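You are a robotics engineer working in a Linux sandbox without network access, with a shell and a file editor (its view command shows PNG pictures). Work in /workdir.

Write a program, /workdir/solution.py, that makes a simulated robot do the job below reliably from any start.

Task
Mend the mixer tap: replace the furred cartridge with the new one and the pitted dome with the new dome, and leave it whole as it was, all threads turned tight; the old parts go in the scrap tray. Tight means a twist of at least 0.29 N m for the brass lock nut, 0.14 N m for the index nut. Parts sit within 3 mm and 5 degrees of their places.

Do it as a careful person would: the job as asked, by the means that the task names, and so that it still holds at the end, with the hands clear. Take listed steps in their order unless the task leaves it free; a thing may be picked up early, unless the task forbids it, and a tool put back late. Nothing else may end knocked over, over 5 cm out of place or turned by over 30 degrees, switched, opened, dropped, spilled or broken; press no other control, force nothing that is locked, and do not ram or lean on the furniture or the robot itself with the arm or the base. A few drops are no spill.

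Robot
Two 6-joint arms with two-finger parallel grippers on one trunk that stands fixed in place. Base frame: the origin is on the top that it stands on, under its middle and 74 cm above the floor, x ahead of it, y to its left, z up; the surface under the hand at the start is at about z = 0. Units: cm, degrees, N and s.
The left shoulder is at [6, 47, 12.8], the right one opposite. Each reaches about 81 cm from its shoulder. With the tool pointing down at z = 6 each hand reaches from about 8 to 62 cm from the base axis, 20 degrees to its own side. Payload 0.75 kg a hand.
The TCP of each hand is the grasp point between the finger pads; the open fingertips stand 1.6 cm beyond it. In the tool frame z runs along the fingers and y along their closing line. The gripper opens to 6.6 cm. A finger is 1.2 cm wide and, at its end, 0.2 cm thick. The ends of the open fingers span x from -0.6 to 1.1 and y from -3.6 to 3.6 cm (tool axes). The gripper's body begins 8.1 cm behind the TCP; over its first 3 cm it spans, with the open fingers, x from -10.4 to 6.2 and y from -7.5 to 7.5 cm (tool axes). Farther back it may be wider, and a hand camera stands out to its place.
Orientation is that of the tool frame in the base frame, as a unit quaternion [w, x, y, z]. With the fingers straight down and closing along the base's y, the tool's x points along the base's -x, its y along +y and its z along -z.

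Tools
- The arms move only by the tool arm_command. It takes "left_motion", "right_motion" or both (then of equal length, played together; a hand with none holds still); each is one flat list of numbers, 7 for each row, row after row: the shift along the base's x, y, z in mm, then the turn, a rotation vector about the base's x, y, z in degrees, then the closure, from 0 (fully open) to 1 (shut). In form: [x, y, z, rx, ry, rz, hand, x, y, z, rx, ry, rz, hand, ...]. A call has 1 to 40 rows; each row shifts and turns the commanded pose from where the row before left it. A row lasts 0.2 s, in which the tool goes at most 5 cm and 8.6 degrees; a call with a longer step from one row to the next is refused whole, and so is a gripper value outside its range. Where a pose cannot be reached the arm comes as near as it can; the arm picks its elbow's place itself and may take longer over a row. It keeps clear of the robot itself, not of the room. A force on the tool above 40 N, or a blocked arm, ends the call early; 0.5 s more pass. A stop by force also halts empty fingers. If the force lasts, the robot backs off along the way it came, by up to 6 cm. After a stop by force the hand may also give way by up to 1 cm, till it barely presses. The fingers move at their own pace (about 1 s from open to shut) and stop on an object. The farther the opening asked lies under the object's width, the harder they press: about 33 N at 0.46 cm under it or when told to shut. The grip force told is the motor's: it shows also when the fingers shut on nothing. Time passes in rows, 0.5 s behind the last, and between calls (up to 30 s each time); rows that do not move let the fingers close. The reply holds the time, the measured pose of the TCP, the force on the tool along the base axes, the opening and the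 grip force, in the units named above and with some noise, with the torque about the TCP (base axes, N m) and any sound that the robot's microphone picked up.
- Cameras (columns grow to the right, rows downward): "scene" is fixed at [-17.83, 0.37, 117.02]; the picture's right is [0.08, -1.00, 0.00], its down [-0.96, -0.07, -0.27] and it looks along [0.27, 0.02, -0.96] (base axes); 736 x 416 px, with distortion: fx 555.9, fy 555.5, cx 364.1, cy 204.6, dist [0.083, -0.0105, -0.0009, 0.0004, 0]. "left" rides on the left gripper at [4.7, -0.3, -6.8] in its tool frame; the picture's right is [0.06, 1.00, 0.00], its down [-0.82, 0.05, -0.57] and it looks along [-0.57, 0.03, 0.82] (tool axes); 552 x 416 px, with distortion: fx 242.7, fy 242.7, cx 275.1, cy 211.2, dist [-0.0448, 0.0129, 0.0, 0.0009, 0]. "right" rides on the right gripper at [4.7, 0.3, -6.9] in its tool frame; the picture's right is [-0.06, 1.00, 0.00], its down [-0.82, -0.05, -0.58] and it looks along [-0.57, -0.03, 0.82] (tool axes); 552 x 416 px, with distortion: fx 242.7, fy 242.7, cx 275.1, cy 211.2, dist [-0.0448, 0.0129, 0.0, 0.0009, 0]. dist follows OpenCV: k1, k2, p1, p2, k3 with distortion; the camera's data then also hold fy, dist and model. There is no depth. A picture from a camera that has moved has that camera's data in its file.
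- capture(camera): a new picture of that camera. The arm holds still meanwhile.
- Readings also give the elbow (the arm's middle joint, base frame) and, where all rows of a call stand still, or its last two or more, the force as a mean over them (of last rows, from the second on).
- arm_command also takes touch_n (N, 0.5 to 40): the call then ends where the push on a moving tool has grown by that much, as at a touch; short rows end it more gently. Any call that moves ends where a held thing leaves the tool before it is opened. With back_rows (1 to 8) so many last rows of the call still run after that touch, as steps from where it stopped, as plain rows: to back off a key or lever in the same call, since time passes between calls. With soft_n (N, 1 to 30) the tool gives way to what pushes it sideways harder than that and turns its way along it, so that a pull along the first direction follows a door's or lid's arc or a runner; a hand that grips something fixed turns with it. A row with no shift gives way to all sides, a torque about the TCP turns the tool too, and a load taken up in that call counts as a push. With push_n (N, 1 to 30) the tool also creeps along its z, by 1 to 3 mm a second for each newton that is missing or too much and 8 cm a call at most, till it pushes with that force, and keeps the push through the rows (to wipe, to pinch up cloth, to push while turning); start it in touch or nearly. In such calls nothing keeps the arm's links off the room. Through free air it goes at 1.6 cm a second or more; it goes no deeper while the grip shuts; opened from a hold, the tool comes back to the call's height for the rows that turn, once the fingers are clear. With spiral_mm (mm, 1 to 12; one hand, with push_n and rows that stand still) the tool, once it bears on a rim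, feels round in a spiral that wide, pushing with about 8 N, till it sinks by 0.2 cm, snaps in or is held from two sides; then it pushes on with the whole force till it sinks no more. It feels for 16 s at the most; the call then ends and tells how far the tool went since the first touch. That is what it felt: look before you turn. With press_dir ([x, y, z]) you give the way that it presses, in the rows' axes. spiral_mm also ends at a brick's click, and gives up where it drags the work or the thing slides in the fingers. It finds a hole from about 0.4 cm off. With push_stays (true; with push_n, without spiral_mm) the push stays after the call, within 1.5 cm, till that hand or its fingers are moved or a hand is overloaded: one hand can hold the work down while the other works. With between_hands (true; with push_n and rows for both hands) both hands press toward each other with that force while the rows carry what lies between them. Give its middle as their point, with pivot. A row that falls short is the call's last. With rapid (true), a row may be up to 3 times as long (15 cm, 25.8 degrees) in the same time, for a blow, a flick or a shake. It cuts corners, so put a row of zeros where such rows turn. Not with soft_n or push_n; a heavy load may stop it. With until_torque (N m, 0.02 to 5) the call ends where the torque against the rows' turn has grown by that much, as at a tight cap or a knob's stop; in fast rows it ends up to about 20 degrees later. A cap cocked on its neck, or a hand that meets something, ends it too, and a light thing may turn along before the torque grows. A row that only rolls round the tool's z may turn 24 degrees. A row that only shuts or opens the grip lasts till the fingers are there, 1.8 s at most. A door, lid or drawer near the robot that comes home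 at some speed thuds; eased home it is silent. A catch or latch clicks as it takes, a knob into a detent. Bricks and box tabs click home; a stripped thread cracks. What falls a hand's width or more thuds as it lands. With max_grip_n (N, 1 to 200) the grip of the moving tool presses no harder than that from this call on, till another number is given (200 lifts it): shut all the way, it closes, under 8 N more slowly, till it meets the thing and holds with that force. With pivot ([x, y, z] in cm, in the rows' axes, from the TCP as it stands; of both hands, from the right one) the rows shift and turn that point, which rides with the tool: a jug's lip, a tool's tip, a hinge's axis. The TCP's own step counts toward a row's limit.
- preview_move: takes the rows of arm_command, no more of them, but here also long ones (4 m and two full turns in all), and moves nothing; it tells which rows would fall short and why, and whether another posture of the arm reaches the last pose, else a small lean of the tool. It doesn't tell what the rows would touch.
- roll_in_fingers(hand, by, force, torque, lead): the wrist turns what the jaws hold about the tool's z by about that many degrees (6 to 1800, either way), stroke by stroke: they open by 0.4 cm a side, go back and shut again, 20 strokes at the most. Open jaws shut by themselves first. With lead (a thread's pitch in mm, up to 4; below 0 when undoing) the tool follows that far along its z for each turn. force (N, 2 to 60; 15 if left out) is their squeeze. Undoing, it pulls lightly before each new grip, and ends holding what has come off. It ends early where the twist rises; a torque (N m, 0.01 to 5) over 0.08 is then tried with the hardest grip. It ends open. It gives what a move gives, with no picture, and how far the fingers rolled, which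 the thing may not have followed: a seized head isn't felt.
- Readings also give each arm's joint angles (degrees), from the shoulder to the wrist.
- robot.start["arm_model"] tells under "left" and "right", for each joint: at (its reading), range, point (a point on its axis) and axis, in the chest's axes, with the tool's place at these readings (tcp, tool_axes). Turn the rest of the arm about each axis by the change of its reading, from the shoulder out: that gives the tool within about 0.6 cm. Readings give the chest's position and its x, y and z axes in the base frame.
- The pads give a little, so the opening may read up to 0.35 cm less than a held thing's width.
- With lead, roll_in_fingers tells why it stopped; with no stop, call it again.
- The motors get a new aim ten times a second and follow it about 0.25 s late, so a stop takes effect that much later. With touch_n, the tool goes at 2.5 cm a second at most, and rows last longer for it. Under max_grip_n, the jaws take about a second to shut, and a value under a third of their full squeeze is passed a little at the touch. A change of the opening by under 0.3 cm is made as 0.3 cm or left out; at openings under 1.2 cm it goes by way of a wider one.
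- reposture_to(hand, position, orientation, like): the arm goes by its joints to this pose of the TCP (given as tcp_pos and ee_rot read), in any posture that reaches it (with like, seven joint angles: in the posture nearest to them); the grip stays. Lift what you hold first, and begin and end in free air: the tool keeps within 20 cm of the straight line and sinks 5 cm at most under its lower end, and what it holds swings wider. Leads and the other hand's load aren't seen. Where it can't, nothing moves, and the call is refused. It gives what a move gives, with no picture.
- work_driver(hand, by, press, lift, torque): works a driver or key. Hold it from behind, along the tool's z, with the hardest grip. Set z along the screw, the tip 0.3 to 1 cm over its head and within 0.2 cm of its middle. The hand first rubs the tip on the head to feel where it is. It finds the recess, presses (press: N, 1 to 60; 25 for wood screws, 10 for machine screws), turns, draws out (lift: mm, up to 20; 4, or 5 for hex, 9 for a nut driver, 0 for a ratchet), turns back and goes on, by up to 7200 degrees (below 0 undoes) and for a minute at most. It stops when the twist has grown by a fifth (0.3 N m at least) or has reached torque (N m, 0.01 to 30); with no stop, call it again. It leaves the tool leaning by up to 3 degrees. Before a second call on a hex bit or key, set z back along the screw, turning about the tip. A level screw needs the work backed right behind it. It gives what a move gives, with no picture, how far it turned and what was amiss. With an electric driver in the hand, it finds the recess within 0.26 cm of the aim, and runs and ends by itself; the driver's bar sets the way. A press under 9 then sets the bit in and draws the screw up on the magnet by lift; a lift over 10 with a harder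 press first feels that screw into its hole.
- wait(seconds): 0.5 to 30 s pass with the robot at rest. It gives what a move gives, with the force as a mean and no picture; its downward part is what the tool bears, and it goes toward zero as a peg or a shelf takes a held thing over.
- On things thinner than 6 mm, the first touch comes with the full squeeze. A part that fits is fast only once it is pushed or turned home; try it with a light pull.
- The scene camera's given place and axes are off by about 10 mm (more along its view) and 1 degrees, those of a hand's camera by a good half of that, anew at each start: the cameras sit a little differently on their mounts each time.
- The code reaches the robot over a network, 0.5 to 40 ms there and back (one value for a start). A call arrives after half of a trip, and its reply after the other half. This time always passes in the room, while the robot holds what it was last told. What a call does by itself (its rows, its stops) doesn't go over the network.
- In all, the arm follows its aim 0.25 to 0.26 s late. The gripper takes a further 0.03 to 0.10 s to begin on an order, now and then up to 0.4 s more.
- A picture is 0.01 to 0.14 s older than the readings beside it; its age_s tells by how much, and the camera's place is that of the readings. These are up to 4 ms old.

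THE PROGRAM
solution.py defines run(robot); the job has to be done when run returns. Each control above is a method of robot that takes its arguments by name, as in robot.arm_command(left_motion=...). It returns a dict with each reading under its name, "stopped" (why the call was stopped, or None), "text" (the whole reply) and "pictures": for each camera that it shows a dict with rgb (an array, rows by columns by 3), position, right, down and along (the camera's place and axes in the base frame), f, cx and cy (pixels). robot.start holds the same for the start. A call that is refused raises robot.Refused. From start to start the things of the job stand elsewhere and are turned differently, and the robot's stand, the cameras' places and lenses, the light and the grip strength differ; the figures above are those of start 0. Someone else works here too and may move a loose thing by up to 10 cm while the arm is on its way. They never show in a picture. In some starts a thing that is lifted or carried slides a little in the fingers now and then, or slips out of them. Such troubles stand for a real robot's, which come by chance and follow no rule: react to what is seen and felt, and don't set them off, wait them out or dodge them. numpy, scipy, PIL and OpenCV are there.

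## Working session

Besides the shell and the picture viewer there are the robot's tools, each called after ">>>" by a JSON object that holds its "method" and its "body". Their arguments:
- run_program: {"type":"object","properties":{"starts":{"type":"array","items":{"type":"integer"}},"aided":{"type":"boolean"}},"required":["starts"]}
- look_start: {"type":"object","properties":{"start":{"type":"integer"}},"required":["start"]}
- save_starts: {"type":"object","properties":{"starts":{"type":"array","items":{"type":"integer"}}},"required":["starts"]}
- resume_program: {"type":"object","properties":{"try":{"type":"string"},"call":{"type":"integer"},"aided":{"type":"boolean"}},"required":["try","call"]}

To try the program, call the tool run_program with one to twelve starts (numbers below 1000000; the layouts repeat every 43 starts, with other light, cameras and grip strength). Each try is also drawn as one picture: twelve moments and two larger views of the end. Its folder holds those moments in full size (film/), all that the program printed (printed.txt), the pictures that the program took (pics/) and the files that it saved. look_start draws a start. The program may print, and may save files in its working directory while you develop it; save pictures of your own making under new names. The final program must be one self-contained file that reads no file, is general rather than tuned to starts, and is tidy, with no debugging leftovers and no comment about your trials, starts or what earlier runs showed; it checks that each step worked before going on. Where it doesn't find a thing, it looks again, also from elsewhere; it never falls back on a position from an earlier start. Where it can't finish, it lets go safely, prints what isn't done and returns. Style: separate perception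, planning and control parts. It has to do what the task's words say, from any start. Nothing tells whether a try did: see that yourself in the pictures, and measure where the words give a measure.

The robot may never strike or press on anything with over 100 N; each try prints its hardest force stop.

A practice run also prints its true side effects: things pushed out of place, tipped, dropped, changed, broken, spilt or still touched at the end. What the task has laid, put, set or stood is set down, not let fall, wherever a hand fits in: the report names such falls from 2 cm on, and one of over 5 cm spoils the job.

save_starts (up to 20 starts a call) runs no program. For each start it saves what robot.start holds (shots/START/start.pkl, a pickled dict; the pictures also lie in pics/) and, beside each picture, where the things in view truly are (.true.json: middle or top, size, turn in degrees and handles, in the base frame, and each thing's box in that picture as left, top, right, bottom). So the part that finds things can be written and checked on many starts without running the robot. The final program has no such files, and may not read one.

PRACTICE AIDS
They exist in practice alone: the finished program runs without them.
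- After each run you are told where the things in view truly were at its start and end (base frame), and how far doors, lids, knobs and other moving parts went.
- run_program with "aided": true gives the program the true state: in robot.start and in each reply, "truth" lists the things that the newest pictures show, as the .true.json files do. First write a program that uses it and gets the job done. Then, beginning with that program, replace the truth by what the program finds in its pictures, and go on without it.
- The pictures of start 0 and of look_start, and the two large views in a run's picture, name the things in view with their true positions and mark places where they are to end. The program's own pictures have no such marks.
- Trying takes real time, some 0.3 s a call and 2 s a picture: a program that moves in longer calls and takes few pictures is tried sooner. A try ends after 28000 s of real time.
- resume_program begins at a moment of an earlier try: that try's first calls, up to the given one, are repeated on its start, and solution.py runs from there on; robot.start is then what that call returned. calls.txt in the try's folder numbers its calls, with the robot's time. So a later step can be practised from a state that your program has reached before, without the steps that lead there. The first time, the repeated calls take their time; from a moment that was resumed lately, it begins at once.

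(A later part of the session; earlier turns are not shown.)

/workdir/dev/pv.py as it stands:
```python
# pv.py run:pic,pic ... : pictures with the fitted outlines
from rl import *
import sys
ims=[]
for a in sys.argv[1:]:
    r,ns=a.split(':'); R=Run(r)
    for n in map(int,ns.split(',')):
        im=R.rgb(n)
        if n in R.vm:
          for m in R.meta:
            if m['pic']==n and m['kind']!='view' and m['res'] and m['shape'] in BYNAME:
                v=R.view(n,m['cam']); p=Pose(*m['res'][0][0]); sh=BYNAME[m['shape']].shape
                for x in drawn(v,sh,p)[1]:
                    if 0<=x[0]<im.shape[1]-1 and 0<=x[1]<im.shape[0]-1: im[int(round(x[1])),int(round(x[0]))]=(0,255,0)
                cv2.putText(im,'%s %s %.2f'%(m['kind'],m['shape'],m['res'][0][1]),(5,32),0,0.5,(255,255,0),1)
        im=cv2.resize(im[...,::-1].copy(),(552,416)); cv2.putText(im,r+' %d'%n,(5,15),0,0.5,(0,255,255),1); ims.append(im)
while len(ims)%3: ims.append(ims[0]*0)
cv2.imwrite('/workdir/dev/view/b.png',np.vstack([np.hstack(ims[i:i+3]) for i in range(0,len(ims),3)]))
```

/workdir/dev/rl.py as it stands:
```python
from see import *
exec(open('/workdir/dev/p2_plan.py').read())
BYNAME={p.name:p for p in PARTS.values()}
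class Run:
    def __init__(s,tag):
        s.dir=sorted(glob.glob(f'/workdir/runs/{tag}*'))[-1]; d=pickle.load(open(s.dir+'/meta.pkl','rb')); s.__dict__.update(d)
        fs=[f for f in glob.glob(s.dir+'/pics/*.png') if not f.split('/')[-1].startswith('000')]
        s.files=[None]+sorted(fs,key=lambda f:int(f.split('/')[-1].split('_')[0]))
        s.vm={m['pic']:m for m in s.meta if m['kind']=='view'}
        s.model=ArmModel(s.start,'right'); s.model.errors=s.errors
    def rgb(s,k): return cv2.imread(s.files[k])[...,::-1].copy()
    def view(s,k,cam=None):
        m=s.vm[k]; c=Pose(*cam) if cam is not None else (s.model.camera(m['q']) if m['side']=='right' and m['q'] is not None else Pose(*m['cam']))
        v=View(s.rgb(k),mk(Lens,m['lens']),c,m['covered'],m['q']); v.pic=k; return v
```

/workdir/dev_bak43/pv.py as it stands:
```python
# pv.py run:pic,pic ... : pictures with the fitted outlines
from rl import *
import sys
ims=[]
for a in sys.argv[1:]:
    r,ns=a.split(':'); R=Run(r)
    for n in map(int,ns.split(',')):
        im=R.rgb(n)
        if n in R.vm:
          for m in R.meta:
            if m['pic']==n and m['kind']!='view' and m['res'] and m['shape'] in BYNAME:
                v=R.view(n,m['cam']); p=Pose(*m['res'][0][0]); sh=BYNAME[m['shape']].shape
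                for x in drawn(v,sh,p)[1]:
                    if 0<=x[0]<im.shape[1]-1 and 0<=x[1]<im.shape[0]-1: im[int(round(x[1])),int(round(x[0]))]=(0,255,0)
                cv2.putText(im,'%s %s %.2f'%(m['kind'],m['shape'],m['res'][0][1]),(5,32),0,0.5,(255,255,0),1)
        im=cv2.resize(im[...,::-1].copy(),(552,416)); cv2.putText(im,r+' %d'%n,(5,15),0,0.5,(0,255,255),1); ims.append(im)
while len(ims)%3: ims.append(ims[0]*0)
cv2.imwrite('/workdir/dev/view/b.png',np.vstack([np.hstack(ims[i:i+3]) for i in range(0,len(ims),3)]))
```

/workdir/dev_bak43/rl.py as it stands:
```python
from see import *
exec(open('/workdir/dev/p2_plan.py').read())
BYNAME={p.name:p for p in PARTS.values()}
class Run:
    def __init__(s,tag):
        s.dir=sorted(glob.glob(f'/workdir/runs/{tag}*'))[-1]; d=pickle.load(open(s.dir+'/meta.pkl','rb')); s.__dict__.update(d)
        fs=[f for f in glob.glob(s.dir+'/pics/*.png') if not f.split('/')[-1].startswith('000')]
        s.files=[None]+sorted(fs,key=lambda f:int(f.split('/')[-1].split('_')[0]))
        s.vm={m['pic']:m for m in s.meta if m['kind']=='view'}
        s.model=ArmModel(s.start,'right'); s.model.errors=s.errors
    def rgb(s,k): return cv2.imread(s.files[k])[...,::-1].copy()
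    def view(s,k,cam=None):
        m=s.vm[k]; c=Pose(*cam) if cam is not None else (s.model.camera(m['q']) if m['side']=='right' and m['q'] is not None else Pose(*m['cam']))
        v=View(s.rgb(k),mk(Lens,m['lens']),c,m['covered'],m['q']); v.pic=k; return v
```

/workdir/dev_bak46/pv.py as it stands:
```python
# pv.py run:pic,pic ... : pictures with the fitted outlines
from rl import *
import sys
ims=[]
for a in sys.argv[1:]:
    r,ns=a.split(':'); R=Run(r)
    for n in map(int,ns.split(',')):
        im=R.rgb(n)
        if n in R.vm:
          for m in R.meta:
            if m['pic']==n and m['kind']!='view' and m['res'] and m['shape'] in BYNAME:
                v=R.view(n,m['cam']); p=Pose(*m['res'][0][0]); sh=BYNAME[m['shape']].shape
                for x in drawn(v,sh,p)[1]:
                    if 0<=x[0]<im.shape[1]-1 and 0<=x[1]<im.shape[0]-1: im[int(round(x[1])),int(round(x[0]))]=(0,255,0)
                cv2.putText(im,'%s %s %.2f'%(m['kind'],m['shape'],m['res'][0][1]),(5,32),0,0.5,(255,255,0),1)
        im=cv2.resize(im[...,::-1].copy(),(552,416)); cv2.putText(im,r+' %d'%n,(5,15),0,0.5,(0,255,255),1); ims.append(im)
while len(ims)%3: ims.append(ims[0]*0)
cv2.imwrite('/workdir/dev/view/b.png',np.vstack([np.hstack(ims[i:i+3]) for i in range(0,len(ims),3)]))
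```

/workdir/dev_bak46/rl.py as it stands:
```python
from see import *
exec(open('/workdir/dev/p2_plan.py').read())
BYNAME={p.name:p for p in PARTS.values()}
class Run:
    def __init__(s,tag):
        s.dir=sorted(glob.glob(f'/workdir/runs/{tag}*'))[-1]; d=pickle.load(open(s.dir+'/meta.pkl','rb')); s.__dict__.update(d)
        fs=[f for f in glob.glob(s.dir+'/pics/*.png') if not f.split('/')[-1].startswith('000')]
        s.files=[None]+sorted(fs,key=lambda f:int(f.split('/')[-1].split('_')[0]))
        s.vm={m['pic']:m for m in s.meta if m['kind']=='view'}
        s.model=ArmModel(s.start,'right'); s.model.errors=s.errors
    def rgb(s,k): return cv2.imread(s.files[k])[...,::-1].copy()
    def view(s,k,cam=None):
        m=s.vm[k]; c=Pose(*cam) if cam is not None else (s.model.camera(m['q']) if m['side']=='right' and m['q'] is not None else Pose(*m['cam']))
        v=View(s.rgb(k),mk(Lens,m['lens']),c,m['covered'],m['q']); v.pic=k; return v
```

>>> {"method": "run_program", "body": {"starts": [100,101,102,103,104,105,106,107,108,109,110,111], "aided": true}}

```text
start 100: the program ran to its end; ended at 1190 s after 1127 calls; force stops 0; side effects: none; picture: runs/046_start100/film.png
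truly, at the start (base frame, cm): new cartridge middle [14.6, -12.4, 5.0], turned -102.0 degrees; new dome middle [12.6, 8.3, 2.2], turned -101.0 degrees; tap lever middle [22.3, 3.0, 19.0], turned -150.0 degrees; index nut middle [24.0, 0.0, 20.5], turned -150.0 degrees; pitted dome middle [24.0, 0.0, 15.1], turned -150.0 degrees; mixer scrap top [30.5, -32.7, 0.4], turned -111.0 degrees; scrap tray middle [30.5, -32.7, 1.3], turned -111.0 degrees; tap leaflet middle [48.5, 27.0, 13.3], turned -89.0 degrees; large float middle [5.0, -24.0, 1.3], turned -79.0 degrees
truly, at the end (base frame, cm): new dome middle [24.0, -0.1, 15.1], turned -51.0 degrees; tap lever middle [22.3, 2.9, 19.0], turned -149.0 degrees; index nut middle [24.0, 0.0, 20.5], turned -80.0 degrees; furred cartridge middle [28.7, -28.6, 5.4], turned -101.0 degrees; pitted dome middle [31.7, -35.6, 2.6], turned 165.0 degrees; mixer scrap top [30.5, -32.7, 0.4], turned -111.0 degrees; tap leaflet middle [48.5, 27.0, 13.3], turned -89.0 degrees; scrap tray middle [30.5, -32.7, 1.3], turned -111.0 degrees; easing oil cap middle [66.0, -58.0, 15.2], turned -103.0 degrees
The lock nut is tightened to about 0.44 N m.
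The index nut is tightened to about 0.24 N m.
The tap is mended.

start 101: the program ran to its end; ended at 1211 s after 1110 calls; force stops 0; side effects: none; picture: runs/046_start101/film.png
truly, at the start (base frame, cm): new cartridge middle [45.6, -14.6, 5.0], turned 138.0 degrees; new dome middle [54.7, -16.0, 2.2], turned -122.0 degrees; tap lever middle [27.3, -2.0, 19.0], turned -150.0 degrees; index nut middle [29.0, -5.0, 20.5], turned -150.0 degrees; pitted dome middle [29.0, -5.0, 15.1], turned -150.0 degrees; mixer scrap top [27.2, -37.7, 0.4], turned -83.0 degrees; scrap tray middle [27.2, -37.7, 1.3], turned -83.0 degrees; large float middle [10.0, -29.0, 1.3], turned -79.0 degrees
truly, at the end (base frame, cm): new dome middle [29.0, -5.0, 15.1], turned -92.0 degrees; tap lever middle [27.4, -2.0, 19.0], turned -152.0 degrees; index nut middle [29.0, -5.0, 20.5], turned -105.0 degrees; furred cartridge middle [30.0, -34.2, 5.4], turned -166.0 degrees; pitted dome middle [25.5, -40.2, 2.6], turned 178.0 degrees; mixer scrap top [27.2, -37.7, 0.4], turned -83.0 degrees; scrap tray middle [27.2, -37.7, 1.3], turned -83.0 degrees; large float middle [10.0, -29.0, 1.3], turned -79.0 degrees
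The lock nut is tightened to about 0.49 N m.
The index nut is tightened to about 0.23 N m.
The tap is mended.

start 102: the program ran to its end; ended at 1146 s after 1069 calls; force stops 0; side effects: none; picture: runs/046_start102/film.png
truly, at the start (base frame, cm): new cartridge middle [27.7, -23.3, 5.0], turned -171.0 degrees; new dome middle [28.1, -14.5, 2.2], turned 27.0 degrees; tap lever middle [17.3, -2.0, 19.0], turned -150.0 degrees; index nut middle [19.0, -5.0, 20.5], turned -150.0 degrees; pitted dome middle [19.0, -5.0, 15.1], turned -150.0 degrees; mixer scrap top [23.7, -36.3, 0.4], turned -78.0 degrees; scrap tray middle [23.7, -36.3, 1.3], turned -78.0 degrees; large float middle [0.0, -29.0, 1.3], turned -79.0 degrees; tap leaflet middle [39.9, 13.6, 13.3], turned -76.0 degrees
truly, at the end (base frame, cm): new dome middle [19.0, -5.1, 15.1], turned 162.0 degrees; tap lever middle [17.3, -2.0, 19.0], turned -150.0 degrees; index nut middle [19.0, -5.0, 20.5], turned -61.0 degrees; furred cartridge middle [26.0, -32.7, 5.4], turned 178.0 degrees; pitted dome middle [21.9, -38.9, 2.6], turned 105.0 degrees; mixer scrap top [23.7, -36.3, 0.4], turned -78.0 degrees; scrap tray middle [23.7, -36.3, 1.3], turned -78.0 degrees; easing oil cap middle [61.0, -63.0, 15.2], turned -103.0 degrees; tap grease lid middle [59.0, -50.0, 4.2], turned -86.0 degrees; tap leaflet middle [39.9, 13.6, 13.3], turned -76.0 degrees; tap grease tub middle [59.0, -50.0, 2.4], turned -86.0 degrees
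The lock nut is tightened to about 0.53 N m.
The index nut is tightened to about 0.25 N m.
The tap is mended.

start 103: the program ran to its end; ended at 1216 s after 1168 calls; force stops 0; side effects: none; picture: runs/046_start103/film.png
truly, at the start (base frame, cm): new cartridge middle [9.0, -14.7, 5.0], turned 160.0 degrees; new dome middle [39.2, 4.0, 2.2], turned -30.0 degrees; tap lever middle [22.3, 3.0, 19.0], turned -150.0 degrees; index nut middle [24.0, 0.0, 20.5], turned -150.0 degrees; pitted dome middle [24.0, 0.0, 15.1], turned -150.0 degrees; mixer scrap top [22.6, -31.4, 0.4], turned -107.0 degrees; scrap tray middle [22.6, -31.4, 1.3], turned -107.0 degrees; tap leaflet middle [54.7, 31.4, 13.3], turned -92.0 degrees; large float middle [5.0, -24.0, 1.3], turned -79.0 degrees
truly, at the end (base frame, cm): new dome middle [23.9, -0.1, 15.1], turned -2.0 degrees; tap lever middle [22.2, 2.9, 19.0], turned -149.0 degrees; index nut middle [24.0, 0.0, 20.5], turned -54.0 degrees; furred cartridge middle [20.5, -27.5, 5.4], turned -150.0 degrees; pitted dome middle [23.9, -34.1, 2.6], turned 166.0 degrees; mixer scrap top [22.6, -31.4, 0.4], turned -107.0 degrees; tap leaflet middle [54.7, 31.4, 13.3], turned -92.0 degrees; scrap tray middle [22.6, -31.4, 1.3], turned -107.0 degrees; easing oil cap middle [66.0, -58.0, 15.2], turned -103.0 degrees
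The lock nut is tightened to about 0.58 N m.
The index nut is tightened to about 0.24 N m.
The tap is mended.

start 104: the program ran to its end; ended at 1220 s after 1109 calls; force stops 0; side effects: none; picture: runs/046_start104/film.png
truly, at the start (base frame, cm): new cartridge middle [9.7, -7.3, 5.0], turned 177.0 degrees; new dome middle [18.0, -16.5, 2.2], turned 10.0 degrees; tap lever middle [22.3, -2.0, 19.0], turned -150.0 degrees; index nut middle [24.0, -5.0, 20.5], turned -150.0 degrees; pitted dome middle [24.0, -5.0, 15.1], turned -150.0 degrees; mixer scrap top [33.9, -30.9, 0.4], turned -67.0 degrees; scrap tray middle [33.9, -30.9, 1.3], turned -67.0 degrees; tap leaflet middle [54.0, 27.4, 13.3], turned -106.0 degrees; large float middle [5.0, -29.0, 1.3], turned -79.0 degrees
truly, at the end (base frame, cm): new dome middle [24.0, -4.9, 15.1], turned -140.0 degrees; tap lever middle [22.3, -2.0, 19.0], turned -150.0 degrees; index nut middle [24.0, -5.0, 20.5], turned -81.0 degrees; furred cartridge middle [35.4, -26.8, 5.4], turned -149.0 degrees; pitted dome middle [32.7, -33.8, 2.6], turned -149.0 degrees; mixer scrap top [33.9, -30.9, 0.4], turned -67.0 degrees; tap leaflet middle [54.0, 27.4, 13.3], turned -106.0 degrees; scrap tray middle [33.9, -30.9, 1.3], turned -67.0 degrees; easing oil cap middle [66.0, -63.0, 15.2], turned -103.0 degrees
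The lock nut is not where it was; trying again.
The lock nut is tightened to about 0.46 N m.
The index nut is tightened to about 0.23 N m.
The tap is mended.

start 105: the program ran to its end; ended at 1289 s after 1163 calls; force stops 1, the hardest at 40 N; side effects: none; picture: runs/046_start105/film.png
truly, at the start (base frame, cm): new cartridge middle [9.6, -11.4, 5.0], turned 46.0 degrees; new dome middle [14.4, -0.7, 2.2], turned 162.0 degrees; tap lever middle [22.3, 3.0, 19.0], turned -150.0 degrees; index nut middle [24.0, 0.0, 20.5], turned -150.0 degrees; pitted dome middle [24.0, 0.0, 15.1], turned -150.0 degrees; mixer scrap top [20.6, -29.3, 0.4], turned 29.0 degrees; tap leaflet middle [42.1, 39.7, 13.3], turned -76.0 degrees; scrap tray middle [20.6, -29.3, 1.3], turned 29.0 degrees; large float middle [5.0, -24.0, 1.3], turned -79.0 degrees
truly, at the end (base frame, cm): new dome middle [24.0, -0.1, 15.1], turned -61.0 degrees; tap lever middle [22.2, 2.9, 19.0], turned -149.0 degrees; index nut middle [24.0, 0.0, 20.5], turned -65.0 degrees; furred cartridge middle [21.9, -25.0, 5.4], turned -151.0 degrees; pitted dome middle [19.6, -32.4, 2.6], turned -151.0 degrees; mixer scrap top [20.6, -29.3, 0.4], turned 29.0 degrees; tap leaflet middle [42.1, 39.7, 13.3], turned -76.0 degrees; scrap tray middle [20.6, -29.3, 1.3], turned 29.0 degrees; easing oil cap middle [66.0, -58.0, 15.2], turned -103.0 degrees
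The lock nut is tightened to about 0.52 N m.
The new dome is not where it was; trying again.
The index nut is tightened to about 0.24 N m.
The tap is mended.

start 106: the program ran to its end; ended at 1600 s after 1366 calls; force stops 0; side effects: none; picture: runs/046_start106/film.png
truly, at the start (base frame, cm): new cartridge middle [20.1, -18.5, 5.0], turned 63.0 degrees; new dome middle [18.0, 5.0, 2.2], turned 131.0 degrees; tap lever middle [27.3, -2.0, 19.0], turned -150.0 degrees; index nut middle [29.0, -5.0, 20.5], turned -150.0 degrees; pitted dome middle [29.0, -5.0, 15.1], turned -150.0 degrees; mixer scrap top [37.1, -32.2, 0.4], turned -85.0 degrees; scrap tray middle [37.1, -32.2, 1.3], turned -85.0 degrees; large float middle [10.0, -29.0, 1.3], turned -79.0 degrees
truly, at the end (base frame, cm): new dome middle [29.0, -5.1, 15.1], turned 176.0 degrees; tap lever middle [27.3, -2.1, 19.0], turned -150.0 degrees; index nut middle [29.0, -5.0, 20.5], turned -85.0 degrees; furred cartridge middle [33.6, -29.3, 5.4], turned -175.0 degrees; pitted dome middle [39.3, -34.3, 2.6], turned -167.0 degrees; mixer scrap top [37.1, -32.2, 0.4], turned -85.0 degrees; scrap tray middle [37.1, -32.2, 1.3], turned -85.0 degrees; large float middle [10.0, -29.0, 1.3], turned -79.0 degrees
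The part left the fingers; trying again.
The part left the fingers; trying again.
The part left the fingers; trying again.
The lock nut is tightened to about 0.55 N m.
The index nut is tightened to about 0.24 N m.
The tap is mended.

start 107: the program ran to its end; ended at 1146 s after 1068 calls; force stops 0; side effects: none; picture: runs/046_start107/film.png
truly, at the start (base frame, cm): new cartridge middle [12.1, -9.5, 5.0], turned 47.0 degrees; new dome middle [40.0, -20.4, 2.2], turned 126.0 degrees; tap lever middle [22.3, -2.0, 19.0], turned -150.0 degrees; index nut middle [24.0, -5.0, 20.5], turned -150.0 degrees; pitted dome middle [24.0, -5.0, 15.1], turned -150.0 degrees; mixer scrap top [25.2, -36.2, 0.4], turned -107.0 degrees; scrap tray middle [25.2, -36.2, 1.3], turned -107.0 degrees; large float middle [5.0, -29.0, 1.3], turned -79.0 degrees; tap leaflet middle [52.3, 24.0, 13.3], turned -84.0 degrees
truly, at the end (base frame, cm): new dome middle [24.0, -4.9, 15.1], turned 140.0 degrees; tap lever middle [22.3, -2.0, 19.0], turned -151.0 degrees; index nut middle [24.0, -5.0, 20.5], turned -79.0 degrees; furred cartridge middle [23.1, -32.2, 5.4], turned -135.0 degrees; pitted dome middle [26.6, -38.8, 2.6], turned 76.0 degrees; mixer scrap top [25.2, -36.2, 0.4], turned -107.0 degrees; scrap tray middle [25.2, -36.2, 1.3], turned -107.0 degrees; tap leaflet middle [52.3, 24.0, 13.3], turned -84.0 degrees; easing oil cap middle [66.0, -63.0, 15.2], turned -103.0 degrees
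The lock nut is tightened to about 0.50 N m.
The index nut is tightened to about 0.21 N m.
The tap is mended.

start 108: the program ran to its end; ended at 1649 s after 1483 calls; force stops 3, the hardest at 41 N; side effects: none; picture: runs/046_start108/film.png
truly, at the start (base frame, cm): new cartridge middle [32.4, -8.4, 5.0], turned -62.0 degrees; new dome middle [13.4, -5.6, 2.2], turned -158.0 degrees; tap lever middle [22.3, 3.0, 19.0], turned -150.0 degrees; index nut middle [24.0, 0.0, 20.5], turned -150.0 degrees; pitted dome middle [24.0, 0.0, 15.1], turned -150.0 degrees; mixer scrap top [18.9, -21.9, 0.4], turned -103.0 degrees; scrap tray middle [18.9, -21.9, 1.3], turned -103.0 degrees; tap leaflet middle [46.0, 27.5, 13.3], turned -83.0 degrees; large float middle [5.0, -24.0, 1.3], turned -79.0 degrees
truly, at the end (base frame, cm): new dome middle [24.0, -0.1, 15.1], turned -68.0 degrees; tap lever middle [22.3, 3.0, 19.0], turned -150.0 degrees; index nut middle [24.0, 0.0, 20.5], turned -95.0 degrees; furred cartridge middle [16.6, -18.2, 5.4], turned -135.0 degrees; pitted dome middle [20.4, -24.7, 2.6], turned 165.0 degrees; tap leaflet middle [46.0, 27.5, 13.3], turned -83.0 degrees; easing oil cap middle [66.0, -58.0, 15.2], turned -103.0 degrees; scrap tray middle [18.9, -21.9, 1.3], turned -103.0 degrees
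The lock nut is tightened to about 0.61 N m.
The index nut jams on its thread; trying again.
The index nut doesn't come off; trying again.
The part left the fingers; trying again.
The part left the fingers; trying again.
The index nut is tightened to about 0.23 N m.
The tap is mended.

start 109: the program ran to its end; ended at 1111 s after 956 calls; force stops 3, the hardest at 40 N; side effects: workroom easing oil tipped; workroom easing oil was pushed out of place; workroom tap grease was pushed out of place; picture: runs/046_start109/film.png
truly, at the start (base frame, cm): new cartridge middle [29.8, -6.6, 5.0], turned -49.0 degrees; new dome middle [13.4, 13.9, 2.2], turned 172.0 degrees; tap lever middle [17.3, 3.0, 19.0], turned -150.0 degrees; index nut middle [19.0, 0.0, 20.5], turned -150.0 degrees; pitted dome middle [19.0, 0.0, 15.1], turned -150.0 degrees; mixer scrap top [26.6, -19.9, 0.4], turned -115.0 degrees; tap leaflet middle [43.9, 36.0, 13.3], turned -109.0 degrees; scrap tray middle [26.6, -19.9, 1.3], turned -115.0 degrees; large float middle [0.0, -24.0, 1.3], turned -79.0 degrees
truly, at the end (base frame, cm): new cartridge middle [19.0, 0.0, 15.6], turned -64.0 degrees; new dome middle [13.4, 13.9, 2.2], turned 172.0 degrees; brass lock nut middle [19.0, 0.0, 14.7], turned 180.0 degrees; tap lever middle [43.3, -20.0, 1.7], turned 164.0 degrees; index nut middle [10.4, -17.5, 0.8], turned -62.0 degrees; furred cartridge middle [24.9, -15.6, 5.4], turned -161.0 degrees; pitted dome middle [27.5, -22.5, 2.6], turned 156.0 degrees; mixer scrap top [26.6, -19.9, 0.4], turned -115.0 degrees; tap leaflet middle [43.9, 36.0, 13.3], turned -109.0 degrees; tap grease lid middle [56.9, -53.0, 4.2], turned -118.0 degrees; tap grease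 tub middle [56.9, -53.0, 2.4], turned -118.0 degrees
The lock nut is tightened to about 0.51 N m.
The new dome is not where it was; trying again.
The new dome is not where it was; trying again.
Something is in the way of the fingers at the new dome; trying again.
The fingers don't hold the new dome; trying again.
Stopped: the fingers don't hold the new dome. Not done: fitting the new dome, fitting the lever, tightening the index nut, checking the scrap tray.

start 110: the program ran to its end; ended at 1226 s after 1143 calls; force stops 0; side effects: none; picture: runs/046_start110/film.png
truly, at the start (base frame, cm): new cartridge middle [18.1, -18.4, 5.0], turned 56.0 degrees; new dome middle [27.1, -14.1, 2.2], turned -56.0 degrees; tap lever middle [17.3, -2.0, 19.0], turned -150.0 degrees; index nut middle [19.0, -5.0, 20.5], turned -150.0 degrees; pitted dome middle [19.0, -5.0, 15.1], turned -150.0 degrees; mixer scrap top [31.9, -27.1, 0.4], turned -91.0 degrees; scrap tray middle [31.9, -27.1, 1.3], turned -91.0 degrees; large float middle [0.0, -29.0, 1.3], turned -79.0 degrees; tap leaflet middle [49.7, 15.4, 13.3], turned -107.0 degrees
truly, at the end (base frame, cm): new dome middle [19.0, -5.0, 15.1], turned 80.0 degrees; tap lever middle [17.2, -2.1, 19.0], turned -149.0 degrees; index nut middle [19.0, -5.0, 20.5], turned -76.0 degrees; furred cartridge middle [28.7, -24.1, 5.4], turned 179.0 degrees; pitted dome middle [34.0, -29.3, 2.6], turned 179.0 degrees; mixer scrap top [31.9, -27.1, 0.4], turned -91.0 degrees; easing oil cap middle [61.0, -63.0, 15.2], turned -103.0 degrees; scrap tray middle [31.9, -27.1, 1.3], turned -91.0 degrees; tap grease lid middle [59.0, -50.0, 4.2], turned -86.0 degrees; tap leaflet middle [49.7,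 15.4, 13.3], turned -107.0 degrees; tap grease tub middle [59.0, -50.0, 2.4], turned -86.0 degrees
The lock nut is tightened to about 0.50 N m.
The lever is not where it was; trying again.
The index nut is tightened to about 0.23 N m.
The tap is mended.

start 111: the program ran to its end; ended at 1303 s after 1189 calls; force stops 0; side effects: none; picture: runs/046_start111/film.png
truly, at the start (base frame, cm): new cartridge middle [11.3, -9.9, 5.0], turned -4.0 degrees; new dome middle [32.3, -18.5, 2.2], turned -163.0 degrees; tap lever middle [27.3, -2.0, 19.0], turned -150.0 degrees; index nut middle [29.0, -5.0, 20.5], turned -150.0 degrees; pitted dome middle [29.0, -5.0, 15.1], turned -150.0 degrees; mixer scrap top [28.7, -33.1, 0.4], turned -5.0 degrees; scrap tray middle [28.7, -33.1, 1.3], turned -5.0 degrees; large float middle [10.0, -29.0, 1.3], turned -79.0 degrees; tap leaflet middle [55.8, 25.7, 13.3], turned -91.0 degrees
truly, at the end (base frame, cm): new dome middle [29.1, -5.0, 15.1], turned -27.0 degrees; tap lever middle [27.3, -2.0, 19.0], turned -151.0 degrees; index nut middle [29.0, -5.0, 20.5], turned -75.0 degrees; furred cartridge middle [25.7, -29.7, 5.4], turned -166.0 degrees; pitted dome middle [30.8, -35.5, 2.6], turned 178.0 degrees; mixer scrap top [28.8, -33.1, 0.4], turned -5.0 degrees; scrap tray middle [28.8, -33.1, 1.3], turned -5.0 degrees; tap leaflet middle [55.8, 25.7, 13.3], turned -91.0 degrees; large float middle [10.0, -29.0, 1.3], turned -79.0 degrees
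The part left the fingers; trying again.
The lock nut is tightened to about 0.59 N m.
The index nut is tightened to about 0.27 N m.
The tap is mended.
```

```bash
cd /workdir/dev; awk '/> install new dome/{f=1} f' ../runs/046_start109/log.txt | cut -c1-250 | head -120
```

```text
 714 > install new dome
 714  > pick new dome
 714   > stand_up new dome
 714    > locate new dome
 714     > seek_standing new dome [ 62.61 -43.03  -0.02]/-0
 720         find 59 new dome [[ 61.06 -42.8   -0.  ]/0 s0.35, [ 61.05 -42.81  -0.  ]/0 s0.35, [ 73.   -35.83  -0.02]/-0 s0.12]
 720   plan_pick right new dome [ 61.06 -42.8   -0.  ]/0 -> [ 61.06 -42.8    3.  ]/y0/t20 room 3.4
 720   > grip new dome [ 61.06 -42.8   -0.  ]/0 [ 61.06 -42.8    3.  ]/y0/t20
 725       find 60 new dome [[ 60.42 -43.18   0.12]/0 s0.25, [ 61.95 -42.7    0.1 ]/-0 s0.23]
 725    measure new dome [ 61.06 -42.8   -0.  ]/0 3.00 -> [ 60.42 -43.18   0.12]/0 TRUE [13.4 13.9  0. ] tilt 0 err [ 47.15 -57.91   0.12]
 733    settle failed [-0.3  -0.13 -0.81]
 734    TEXT arm_command ['stopped in row 2 (right hand): the force on the tool passed its limit at 40 N (the readings are from after the stop); the commanded pose is now the measured one']
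 735       find 61 new dome [[ 61.06 -43.62   0.37]/-0 s0.20, [ 60.03 -43.22   0.16]/0 s0.19]
 735    measure new dome [ 60.42 -43.18  -0.  ]/0 3.00 -> [ 61.06 -43.62   0.37]/-0 TRUE [13.4 13.9  0. ] tilt 0 err [ 47.79 -58.35   0.37]
 743    settle failed [ 0.2  -0.21  0.24]
 745       find 62 new dome [[ 58.46 -42.25   0.01]/-0 s0.13, [ 58.51 -44.6    0.03]/-0 s0.11, [ 60.19 -42.98   0.02]/-0 s0.10]
 745    measure new dome [ 61.06 -43.62  -0.  ]/-0 3.00 -> None
 745    !! TROUBLE in grip the new dome is not where it was p [ 60.89 -43.41   6.64] w 6.42
 745  > free_hand
 750  > pick new dome
 750   > stand_up new dome
 750    > locate new dome
 750     > seek_standing new dome [ 61.06 -42.8   -0.  ]/0
 754         find 63 new dome [[ 58.55 -42.61   0.  ]/-0 s0.34, [ 58.55 -42.61   0.01]/-0 s0.33, [ 73.12 -35.81   0.  ]/-0 s0.14]
 754   plan_pick right new dome [ 58.55 -42.61   0.  ]/-0 -> [ 58.55 -42.61   3.  ]/y0/t10 room 3.8
 754   > grip new dome [ 58.55 -42.61   0.  ]/-0 [ 58.55 -42.61   3.  ]/y0/t10
 759       find 64 new dome [[ 59.26 -42.49   0.04]/-0 s0.25, [ 59.22 -42.5    0.07]/-0 s0.25]
 759    measure new dome [ 58.55 -42.61   0.  ]/-0 3.00 -> [ 59.26 -42.49   0.04]/-0 TRUE [13.4 13.9  0. ] tilt 0 err [ 45.99 -57.22   0.04]
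 767    settle failed [-0.26  0.04 -0.77]
 769       find 65 new dome [[ 59.39 -44.52   0.07]/0 s0.25, [ 59.95 -42.51   0.04]/-0 s0.25, [ 59.81 -42.57   0.04]/-0 s0.23]
 769    measure new dome [ 59.26 -42.49   0.  ]/-0 3.00 -> [ 59.39 -44.52   0.07]/0 TRUE [13.4 13.9  0. ] tilt 0 err [ 46.12 -59.25   0.07]
 769    !! TROUBLE in grip the new dome is not where it was p [ 59.53 -42.53   7.31] w 6.43
 769  > free_hand
 773  > pick new dome
 773   > stand_up new dome
 773    > locate new dome
 773     > seek_fallen new dome [ 58.55 -42.61   0.  ]/-0
 785      find_covered [66, 67, 68] [(64.4, -60.0), (60.1, -55.8), (70.0, -43.2), (58.6, -43.4)]
 799      find_fallen [69, 70, 71] [ 58.55 -43.42   0.  ] [ 58.98 -43.55   0.21]/0 s0.24 all ['0.24', '0.28', '0.25'] mid [ 58.98 -43.55   2.41] [([13.4, 13.9, 2.2], 0)] 2s OK
 799   plan_pick right new dome [ 58.98 -43.55   0.21]/0 -> [ 58.98 -43.55   3.21]/y0/t10 room 3.4
 799   > grip new dome [ 58.98 -43.55   0.21]/0 [ 58.98 -43.55   3.21]/y0/t10
 805       find 72 new dome [[ 59.75 -44.27   0.42]/0 s0.27, [ 59.75 -44.27   0.42]/0 s0.27, [ 59.78 -42.4    0.26]/0 s0.20]
 805    measure new dome [ 58.98 -43.55   0.21]/0 3.00 -> [ 59.75 -44.27   0.42]/0 TRUE [13.4 13.9  0. ] tilt 0 err [ 46.48 -59.01   0.42]
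 813    settle failed [-0.18  0.05 -0.47]
 815       find 73 new dome [[ 59.76 -44.76   0.23]/0 s0.26, [ 59.76 -44.76   0.23]/0 s0.26, [ 59.75 -44.76   0.21]/0 s0.25]
 815    measure new dome [ 59.75 -44.27   0.21]/0 3.00 -> [ 59.76 -44.76   0.23]/0 TRUE [13.4 13.9  0. ] tilt 0 err [ 46.49 -59.49   0.23]
 823    settle failed [-0.16 -0.4  -0.69]
 825       find 74 new dome [[ 59.75 -44.74   0.24]/0 s0.25, [ 59.66 -44.68   0.34]/0 s0.25, [ 59.64 -42.81   0.27]/0 s0.24]
 825    measure new dome [ 59.76 -44.76   0.21]/0 3.00 -> [ 59.75 -44.74   0.24]/0 TRUE [13.4 13.9  0. ] tilt 0 err [ 46.47 -59.48   0.24]
 828    TEXT arm_command ['stopped in row 2 (right hand): the force on the tool passed its limit at 40 N (the readings are from after the stop); the commanded pose is now the measured one']
 829    TEXT arm_command ['stopped in row 3 (right hand): the force on the tool passed its limit at 40 N (the readings are from after the stop); the commanded pose is now the measured one']
 833    settle failed [-0.47  0.92  0.08]
 835    slide [ 59.75 -44.74   3.24]/y0/t10 4.00 -> 3.41 p [ 59.98 -44.57   6.64] F [-11.    3.7  29.5]
 835    !! TROUBLE in grip something is in the way of the fingers at the new dome p [ 59.98 -44.57   6.64] w 6.59
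 835  > free_hand
 840  > pick new dome
 840   > stand_up new dome
 840    > locate new dome
 840     > seek_fallen new dome [ 58.98 -43.55   0.21]/0
 850      find_covered [75, 76, 77] [(64.1, -60.7), (60.2, -56.4), (69.9, -44.3), (58.1, -46.2)]
 864      find_fallen [78, 79, 80] [ 58.09 -46.21   0.  ] [ 58.52 -45.56   0.15]/-0 s0.24 all ['0.24', '0.31', '0.25'] mid [ 58.52 -45.56   2.35] [([13.4, 13.9, 2.2], 0)] 2s OK
 864   plan_pick right new dome [ 58.52 -45.56   0.15]/-0 -> [ 58.52 -45.56   3.15]/y0/t10 room 3.8
 864   > grip new dome [ 58.52 -45.56   0.15]/-0 [ 58.52 -45.56   3.15]/y0/t10
 870       find 81 new dome [[ 59.22 -46.48   0.26]/0 s0.28, [ 59.22 -46.48   0.26]/0 s0.28]
 870    measure new dome [ 58.52 -45.56   0.15]/-0 3.00 -> [ 59.22 -46.48   0.26]/0 TRUE [13.4 13.9  0. ] tilt 0 err [ 45.95 -61.21   0.26]
 874       find 82 new dome [[ 59.35 -47.39   0.32]/0 s0.27, [ 59.36 -47.4    0.29]/0 s0.27, [ 59.36 -47.4    0.29]/0 s0.27]
 874    measure new dome [ 59.22 -46.48   0.15]/0 3.00 -> [ 59.35 -47.39   0.32]/0 TRUE [13.4 13.9  0. ] tilt 0 err [ 46.08 -62.13   0.32]
 879       find 83 new dome [[ 59.2  -48.32   0.23]/0 s0.25, [ 58.68 -46.78   0.09]/0 s0.21]
 879    measure new dome [ 59.35 -47.39   0.15]/0 3.00 -> [ 59.2  -48.32   0.23]/0 TRUE [13.4 13.9  0. ] tilt 0 err [ 45.93 -63.06   0.23]
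 889    slide [ 59.2  -48.32   3.23]/y0/t10 4.00 -> -0.02 p [ 59.17 -48.29   3.21] F [ 0.6 -0.4  1.5]
 890    close 30.00 -> 5.84
 890    !! TROUBLE in grip the fingers don't hold the new dome p [ 59.16 -48.31   3.21] w 5.84
 890  > free_hand
 894  > pick new dome
 894   > stand_up new dome
 894    > locate new dome
 894     > seek_fallen new dome [ 58.52 -45.56   0.15]/-0
 904      find_covered [84, 85, 86] [(64.2, -61.3), (70.1, -45.8), (60.8, -59.1), (59.7, -56.1), (61.4, -54.3), (58.3, -48.5)]
 918      find_fallen [87, 88, 89] [ 58.29 -48.5    0.  ] [ 58.24 -48.55  -0.15]/-0 s0.23 all ['0.23', '0.30', '0.25'] mid [ 58.24 -48.55   2.05] [([13.4, 13.9, 2.2], 0)] 2s OK
 918   plan_pick right new dome [ 58.24 -48.55  -0.15]/-0 -> [ 58.24 -48.55   2.85]/y0/t10 room 3.0
 918   > grip new dome [ 58.24 -48.55  -0.15]/-0 [ 58.24 -48.55   2.85]/y0/t10
 924       find 90 new dome [[ 59.49 -49.55  -0.05]/-0 s0.28, [ 58.34 -47.92   0.03]/0 s0.25]
 924    measure new dome [ 58.24 -48.55  -0.15]/-0 3.00 -> [ 59.49 -49.55  -0.05]/-0 TRUE [13.4 13.9  0. ] tilt 0 err [ 46.22 -64.29  -0.05]
 932       find 91 new dome [[ 59.24 -50.54  -0.04]/-0 s0.23, [ 58.78 -50.07  -0.21]/-0 s0.19]
 932    measure new dome [ 59.49 -49.55  -0.15]/-0 3.00 -> [ 59.24 -50.54  -0.04]/-0 TRUE [13.4 13.9  0. ] tilt 0 err [ 45.97 -65.28  -0.04]
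 938       find 92 new dome [[ 59.24 -51.6   -0.07]/-0 s0.25, [ 58.51 -50.92  -0.17]/-0 s0.21]
 938    measure new dome [ 59.24 -50.54  -0.15]/-0 3.00 -> [ 59.24 -51.6   -0.07]/-0 TRUE [13.4 13.9  0. ] tilt 0 err [ 45.97 -66.33  -0.07]
 946    slide [ 59.24 -51.6    2.93]/y0/t10 4.00 -> -0.05 p [ 59.19 -51.56   2.89] F [0.8 0.6 2.5]
 947    close 30.00 -> 5.82
 947    !! TROUBLE in grip the fingers don't hold the new dome p [ 59.19 -51.52   2.75] w 5.82
 947 > free_hand
 956 END t 1111.0 real 1582 cpu 55 mem 232
```

View /workdir/runs/046_start109/film.png

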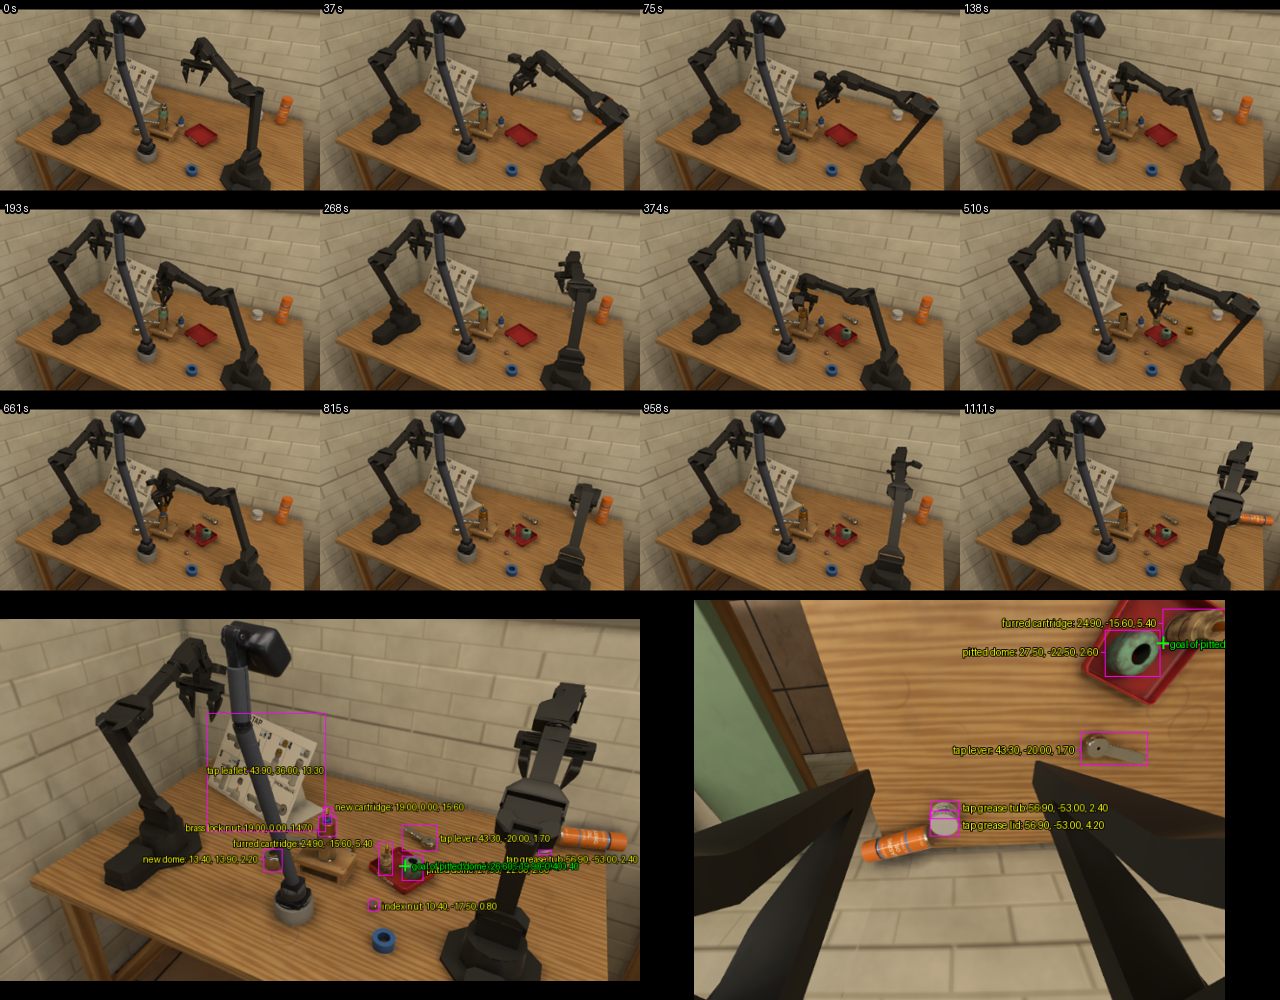

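```bash
cd /workdir/dev; head -24 ../runs/046_start109/log.txt | cut -c1-250; cat > q.py <<'EOF'
from rl import *
R=Run('046_start109')
for m in R.meta:
    if m['kind']=='find' and m['shape']=='new dome' and m['pic']<30:
        print(m['pic'],[(np.round(p[0][:2],1).tolist(),round(s,2)) for p,s in m['res'][:4]])
EOF
python3 q.py; python3 pv.py 046_start109:3,4,5,6,12,13,14,15,59
```

```text
   0 > survey
   5  fit_fingers . 6.59 -> 1.00
  32  > calibrate [20.53 -5.54  0.  ]/0 20.00 index nut 19.70
  46   fit_tap [., ., .] index nut 19.70 -> None [1, 1] q 2 [-0.01  0.08 -0.68  0.68 -2.86 -5.43  0.25  0.28  0.11 -0.02  0.12 -0.4 ] [20.12  0.28  0.  ]
  46      find 11 index nut [[20.13  0.51 19.6 ]/6 s0.35]
  46      find 12 index nut [[20.42  1.53 18.77]/6 s0.45]
  46      find 13 index nut [[20.11  0.93 19.13]/6 s0.57]
  46      find 14 index nut []
  46   fit_tap [., ., .] index nut 19.70 -> None [3, 3, 3, 2] q 10 [ 0.08  0.27 -1.1   3.44 -2.04 -2.86  0.26  0.26  0.12 -0.09  0.26 -0.39] [19.03  0.64  2.07]
  46   fit_tap [., ., .] index nut 19.70 -> None [3, 3, 3, 2] q 11 [ 0.09  0.07 -0.89  3.46 -2.18 -2.33  0.26  0.26  0.12 -0.09  0.26 -0.39] [19.08  0.64  1.52]
  66   fit_tap [., ., .] index nut 19.70 1.50 9 -> None [3, 3, 3, 2, 3, 3, 3, 3, 4, 3] q 29 [ 0.1  -0.46 -0.37  3.79 -2.64 -1.77  0.25  0.27  0.13 -0.07  0.22 -0.37] [18.98  0.81  0.92]
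  66   fit_tap [., ., .] index nut 19.70 0.80 3 -> None [3, 3, 3, 2, 3, 3, 3, 3, 4, 4] q 30 [ 0.1  -0.47 -0.36  3.8  -2.64 -1.75  0.25  0.27  0.13 -0.07  0.23 -0.38] [18.97  0.81  0.89]
  66  swing 0.12 -> None
  66 TAP [18.87  0.84  0.  ]/1 true [19.  0.  0.] lever 121.1 tray [ 26.83 -18.95   0.  ]/66 [26.6, -19.9, 1.3] [('new cartridge', array([29.93, -5.57, -0.06]), [29.8, -6.6, 5.0]), ('new dome', array([ 62.61, -43.03,  -0.02]), [13.4, 13.9, 2.2])]
  66 > remove index nut
  66  > detach index nut
  66   > grip_on_tap index nut -42.54
  71    see_on_tap index nut -> [18.88  0.85 19.64]/121 s0.65 TRUE [19.   0.  19.7] tilt 0 err [ 0.01  0.02 -0.06]
  77    slide [18.87  0.84 21.7 ]/y-43/t0 4.00 -> 0.04 p [18.93  0.89 21.74] F [-2.  -7.1 -1.9]
  79    close 30.00 -> 2.26
  79   > unscrew index nut
  92    close 30.00 -> 2.29
 104    close 30.00 -> 2.30
 117    close 30.00 -> 2.30
2 [([61.7, -44.0], 0.42), ([58.9, -43.0], 0.16), ([30.0, 17.0], 0.15), ([32.1, 23.2], 0.14)]
3 [([13.0, 15.1], 0.2), ([43.0, 18.8], 0.17), ([21.2, 23.0], 0.13), ([30.9, 22.9], 0.11)]
4 [([-2.0, 4.4], 0.26), ([-8.7, 19.0], 0.22), ([-11.4, 23.5], 0.21), ([-11.2, 23.1], 0.21)]
5 [([13.0, 14.3], 0.46), ([-8.4, 17.4], 0.24), ([-11.1, 21.9], 0.23), ([-11.0, 21.6], 0.22)]
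6 [([-3.8, 4.2], 0.28), ([-19.3, 19.7], 0.26), ([20.4, 18.3], 0.24), ([-16.5, 17.2], 0.21)]
7 [([13.1, 14.7], 0.39), ([1.3, 3.5], 0.38), ([26.1, 24.9], 0.35), ([2.6, -1.4], 0.21)]
8 [([20.4, 29.8], 0.37), ([13.3, 15.4], 0.34), ([17.4, 19.4], 0.2), ([18.1, 14.8], 0.04)]
9 [([58.5, -43.0], 0.13), ([26.7, -1.7], 0.12), ([33.3, 22.4], 0.1), ([33.8, 27.1], 0.07)]
10 [([62.6, -43.0], 0.49)]
11 [([13.2, 14.7], 0.28), ([-3.6, 5.2], 0.27), ([0.9, 3.6], 0.18), ([24.0, 24.3], 0.15)]
12 [([-16.0, 15.0], 0.26), ([-4.0, 3.7], 0.23), ([-17.5, 16.3], 0.23), ([13.2, 14.6], 0.21)]
13 [([0.0, 2.9], 0.43), ([47.3, 31.4], 0.12), ([45.7, 27.4], 0.12), ([45.6, 27.3], 0.11)]
14 [([16.8, 27.8], 0.19), ([13.9, 14.5], 0.18), ([15.0, 9.7], 0.16), ([42.2, 18.6], 0.15)]
15 [([59.4, -43.7], 0.24), ([7.1, -38.8], 0.16), ([8.3, -38.8], 0.14), ([18.6, 8.6], 0.14)]
16 [([16.4, 19.6], 0.19), ([49.3, 29.7], 0.15), ([49.3, 29.7], 0.15), ([23.1, 6.6], 0.14)]
17 [([0.4, 2.1], 0.24), ([-6.1, 2.0], 0.22), ([18.1, 14.0], 0.16), ([30.6, 21.7], 0.12)]
18 [([7.4, 18.4], 0.28), ([6.6, 21.0], 0.26), ([1.1, -1.7], 0.23), ([11.8, 14.0], 0.21)]
19 [([-22.6, 1.3], 0.27), ([-2.4, 0.9], 0.27), ([-20.7, 1.2], 0.22), ([9.7, 10.6], 0.2)]
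20 [([-15.4, 17.2], 0.21), ([-15.4, 17.1], 0.21), ([-3.5, 7.2], 0.18), ([-12.7, 14.4], 0.15)]
```

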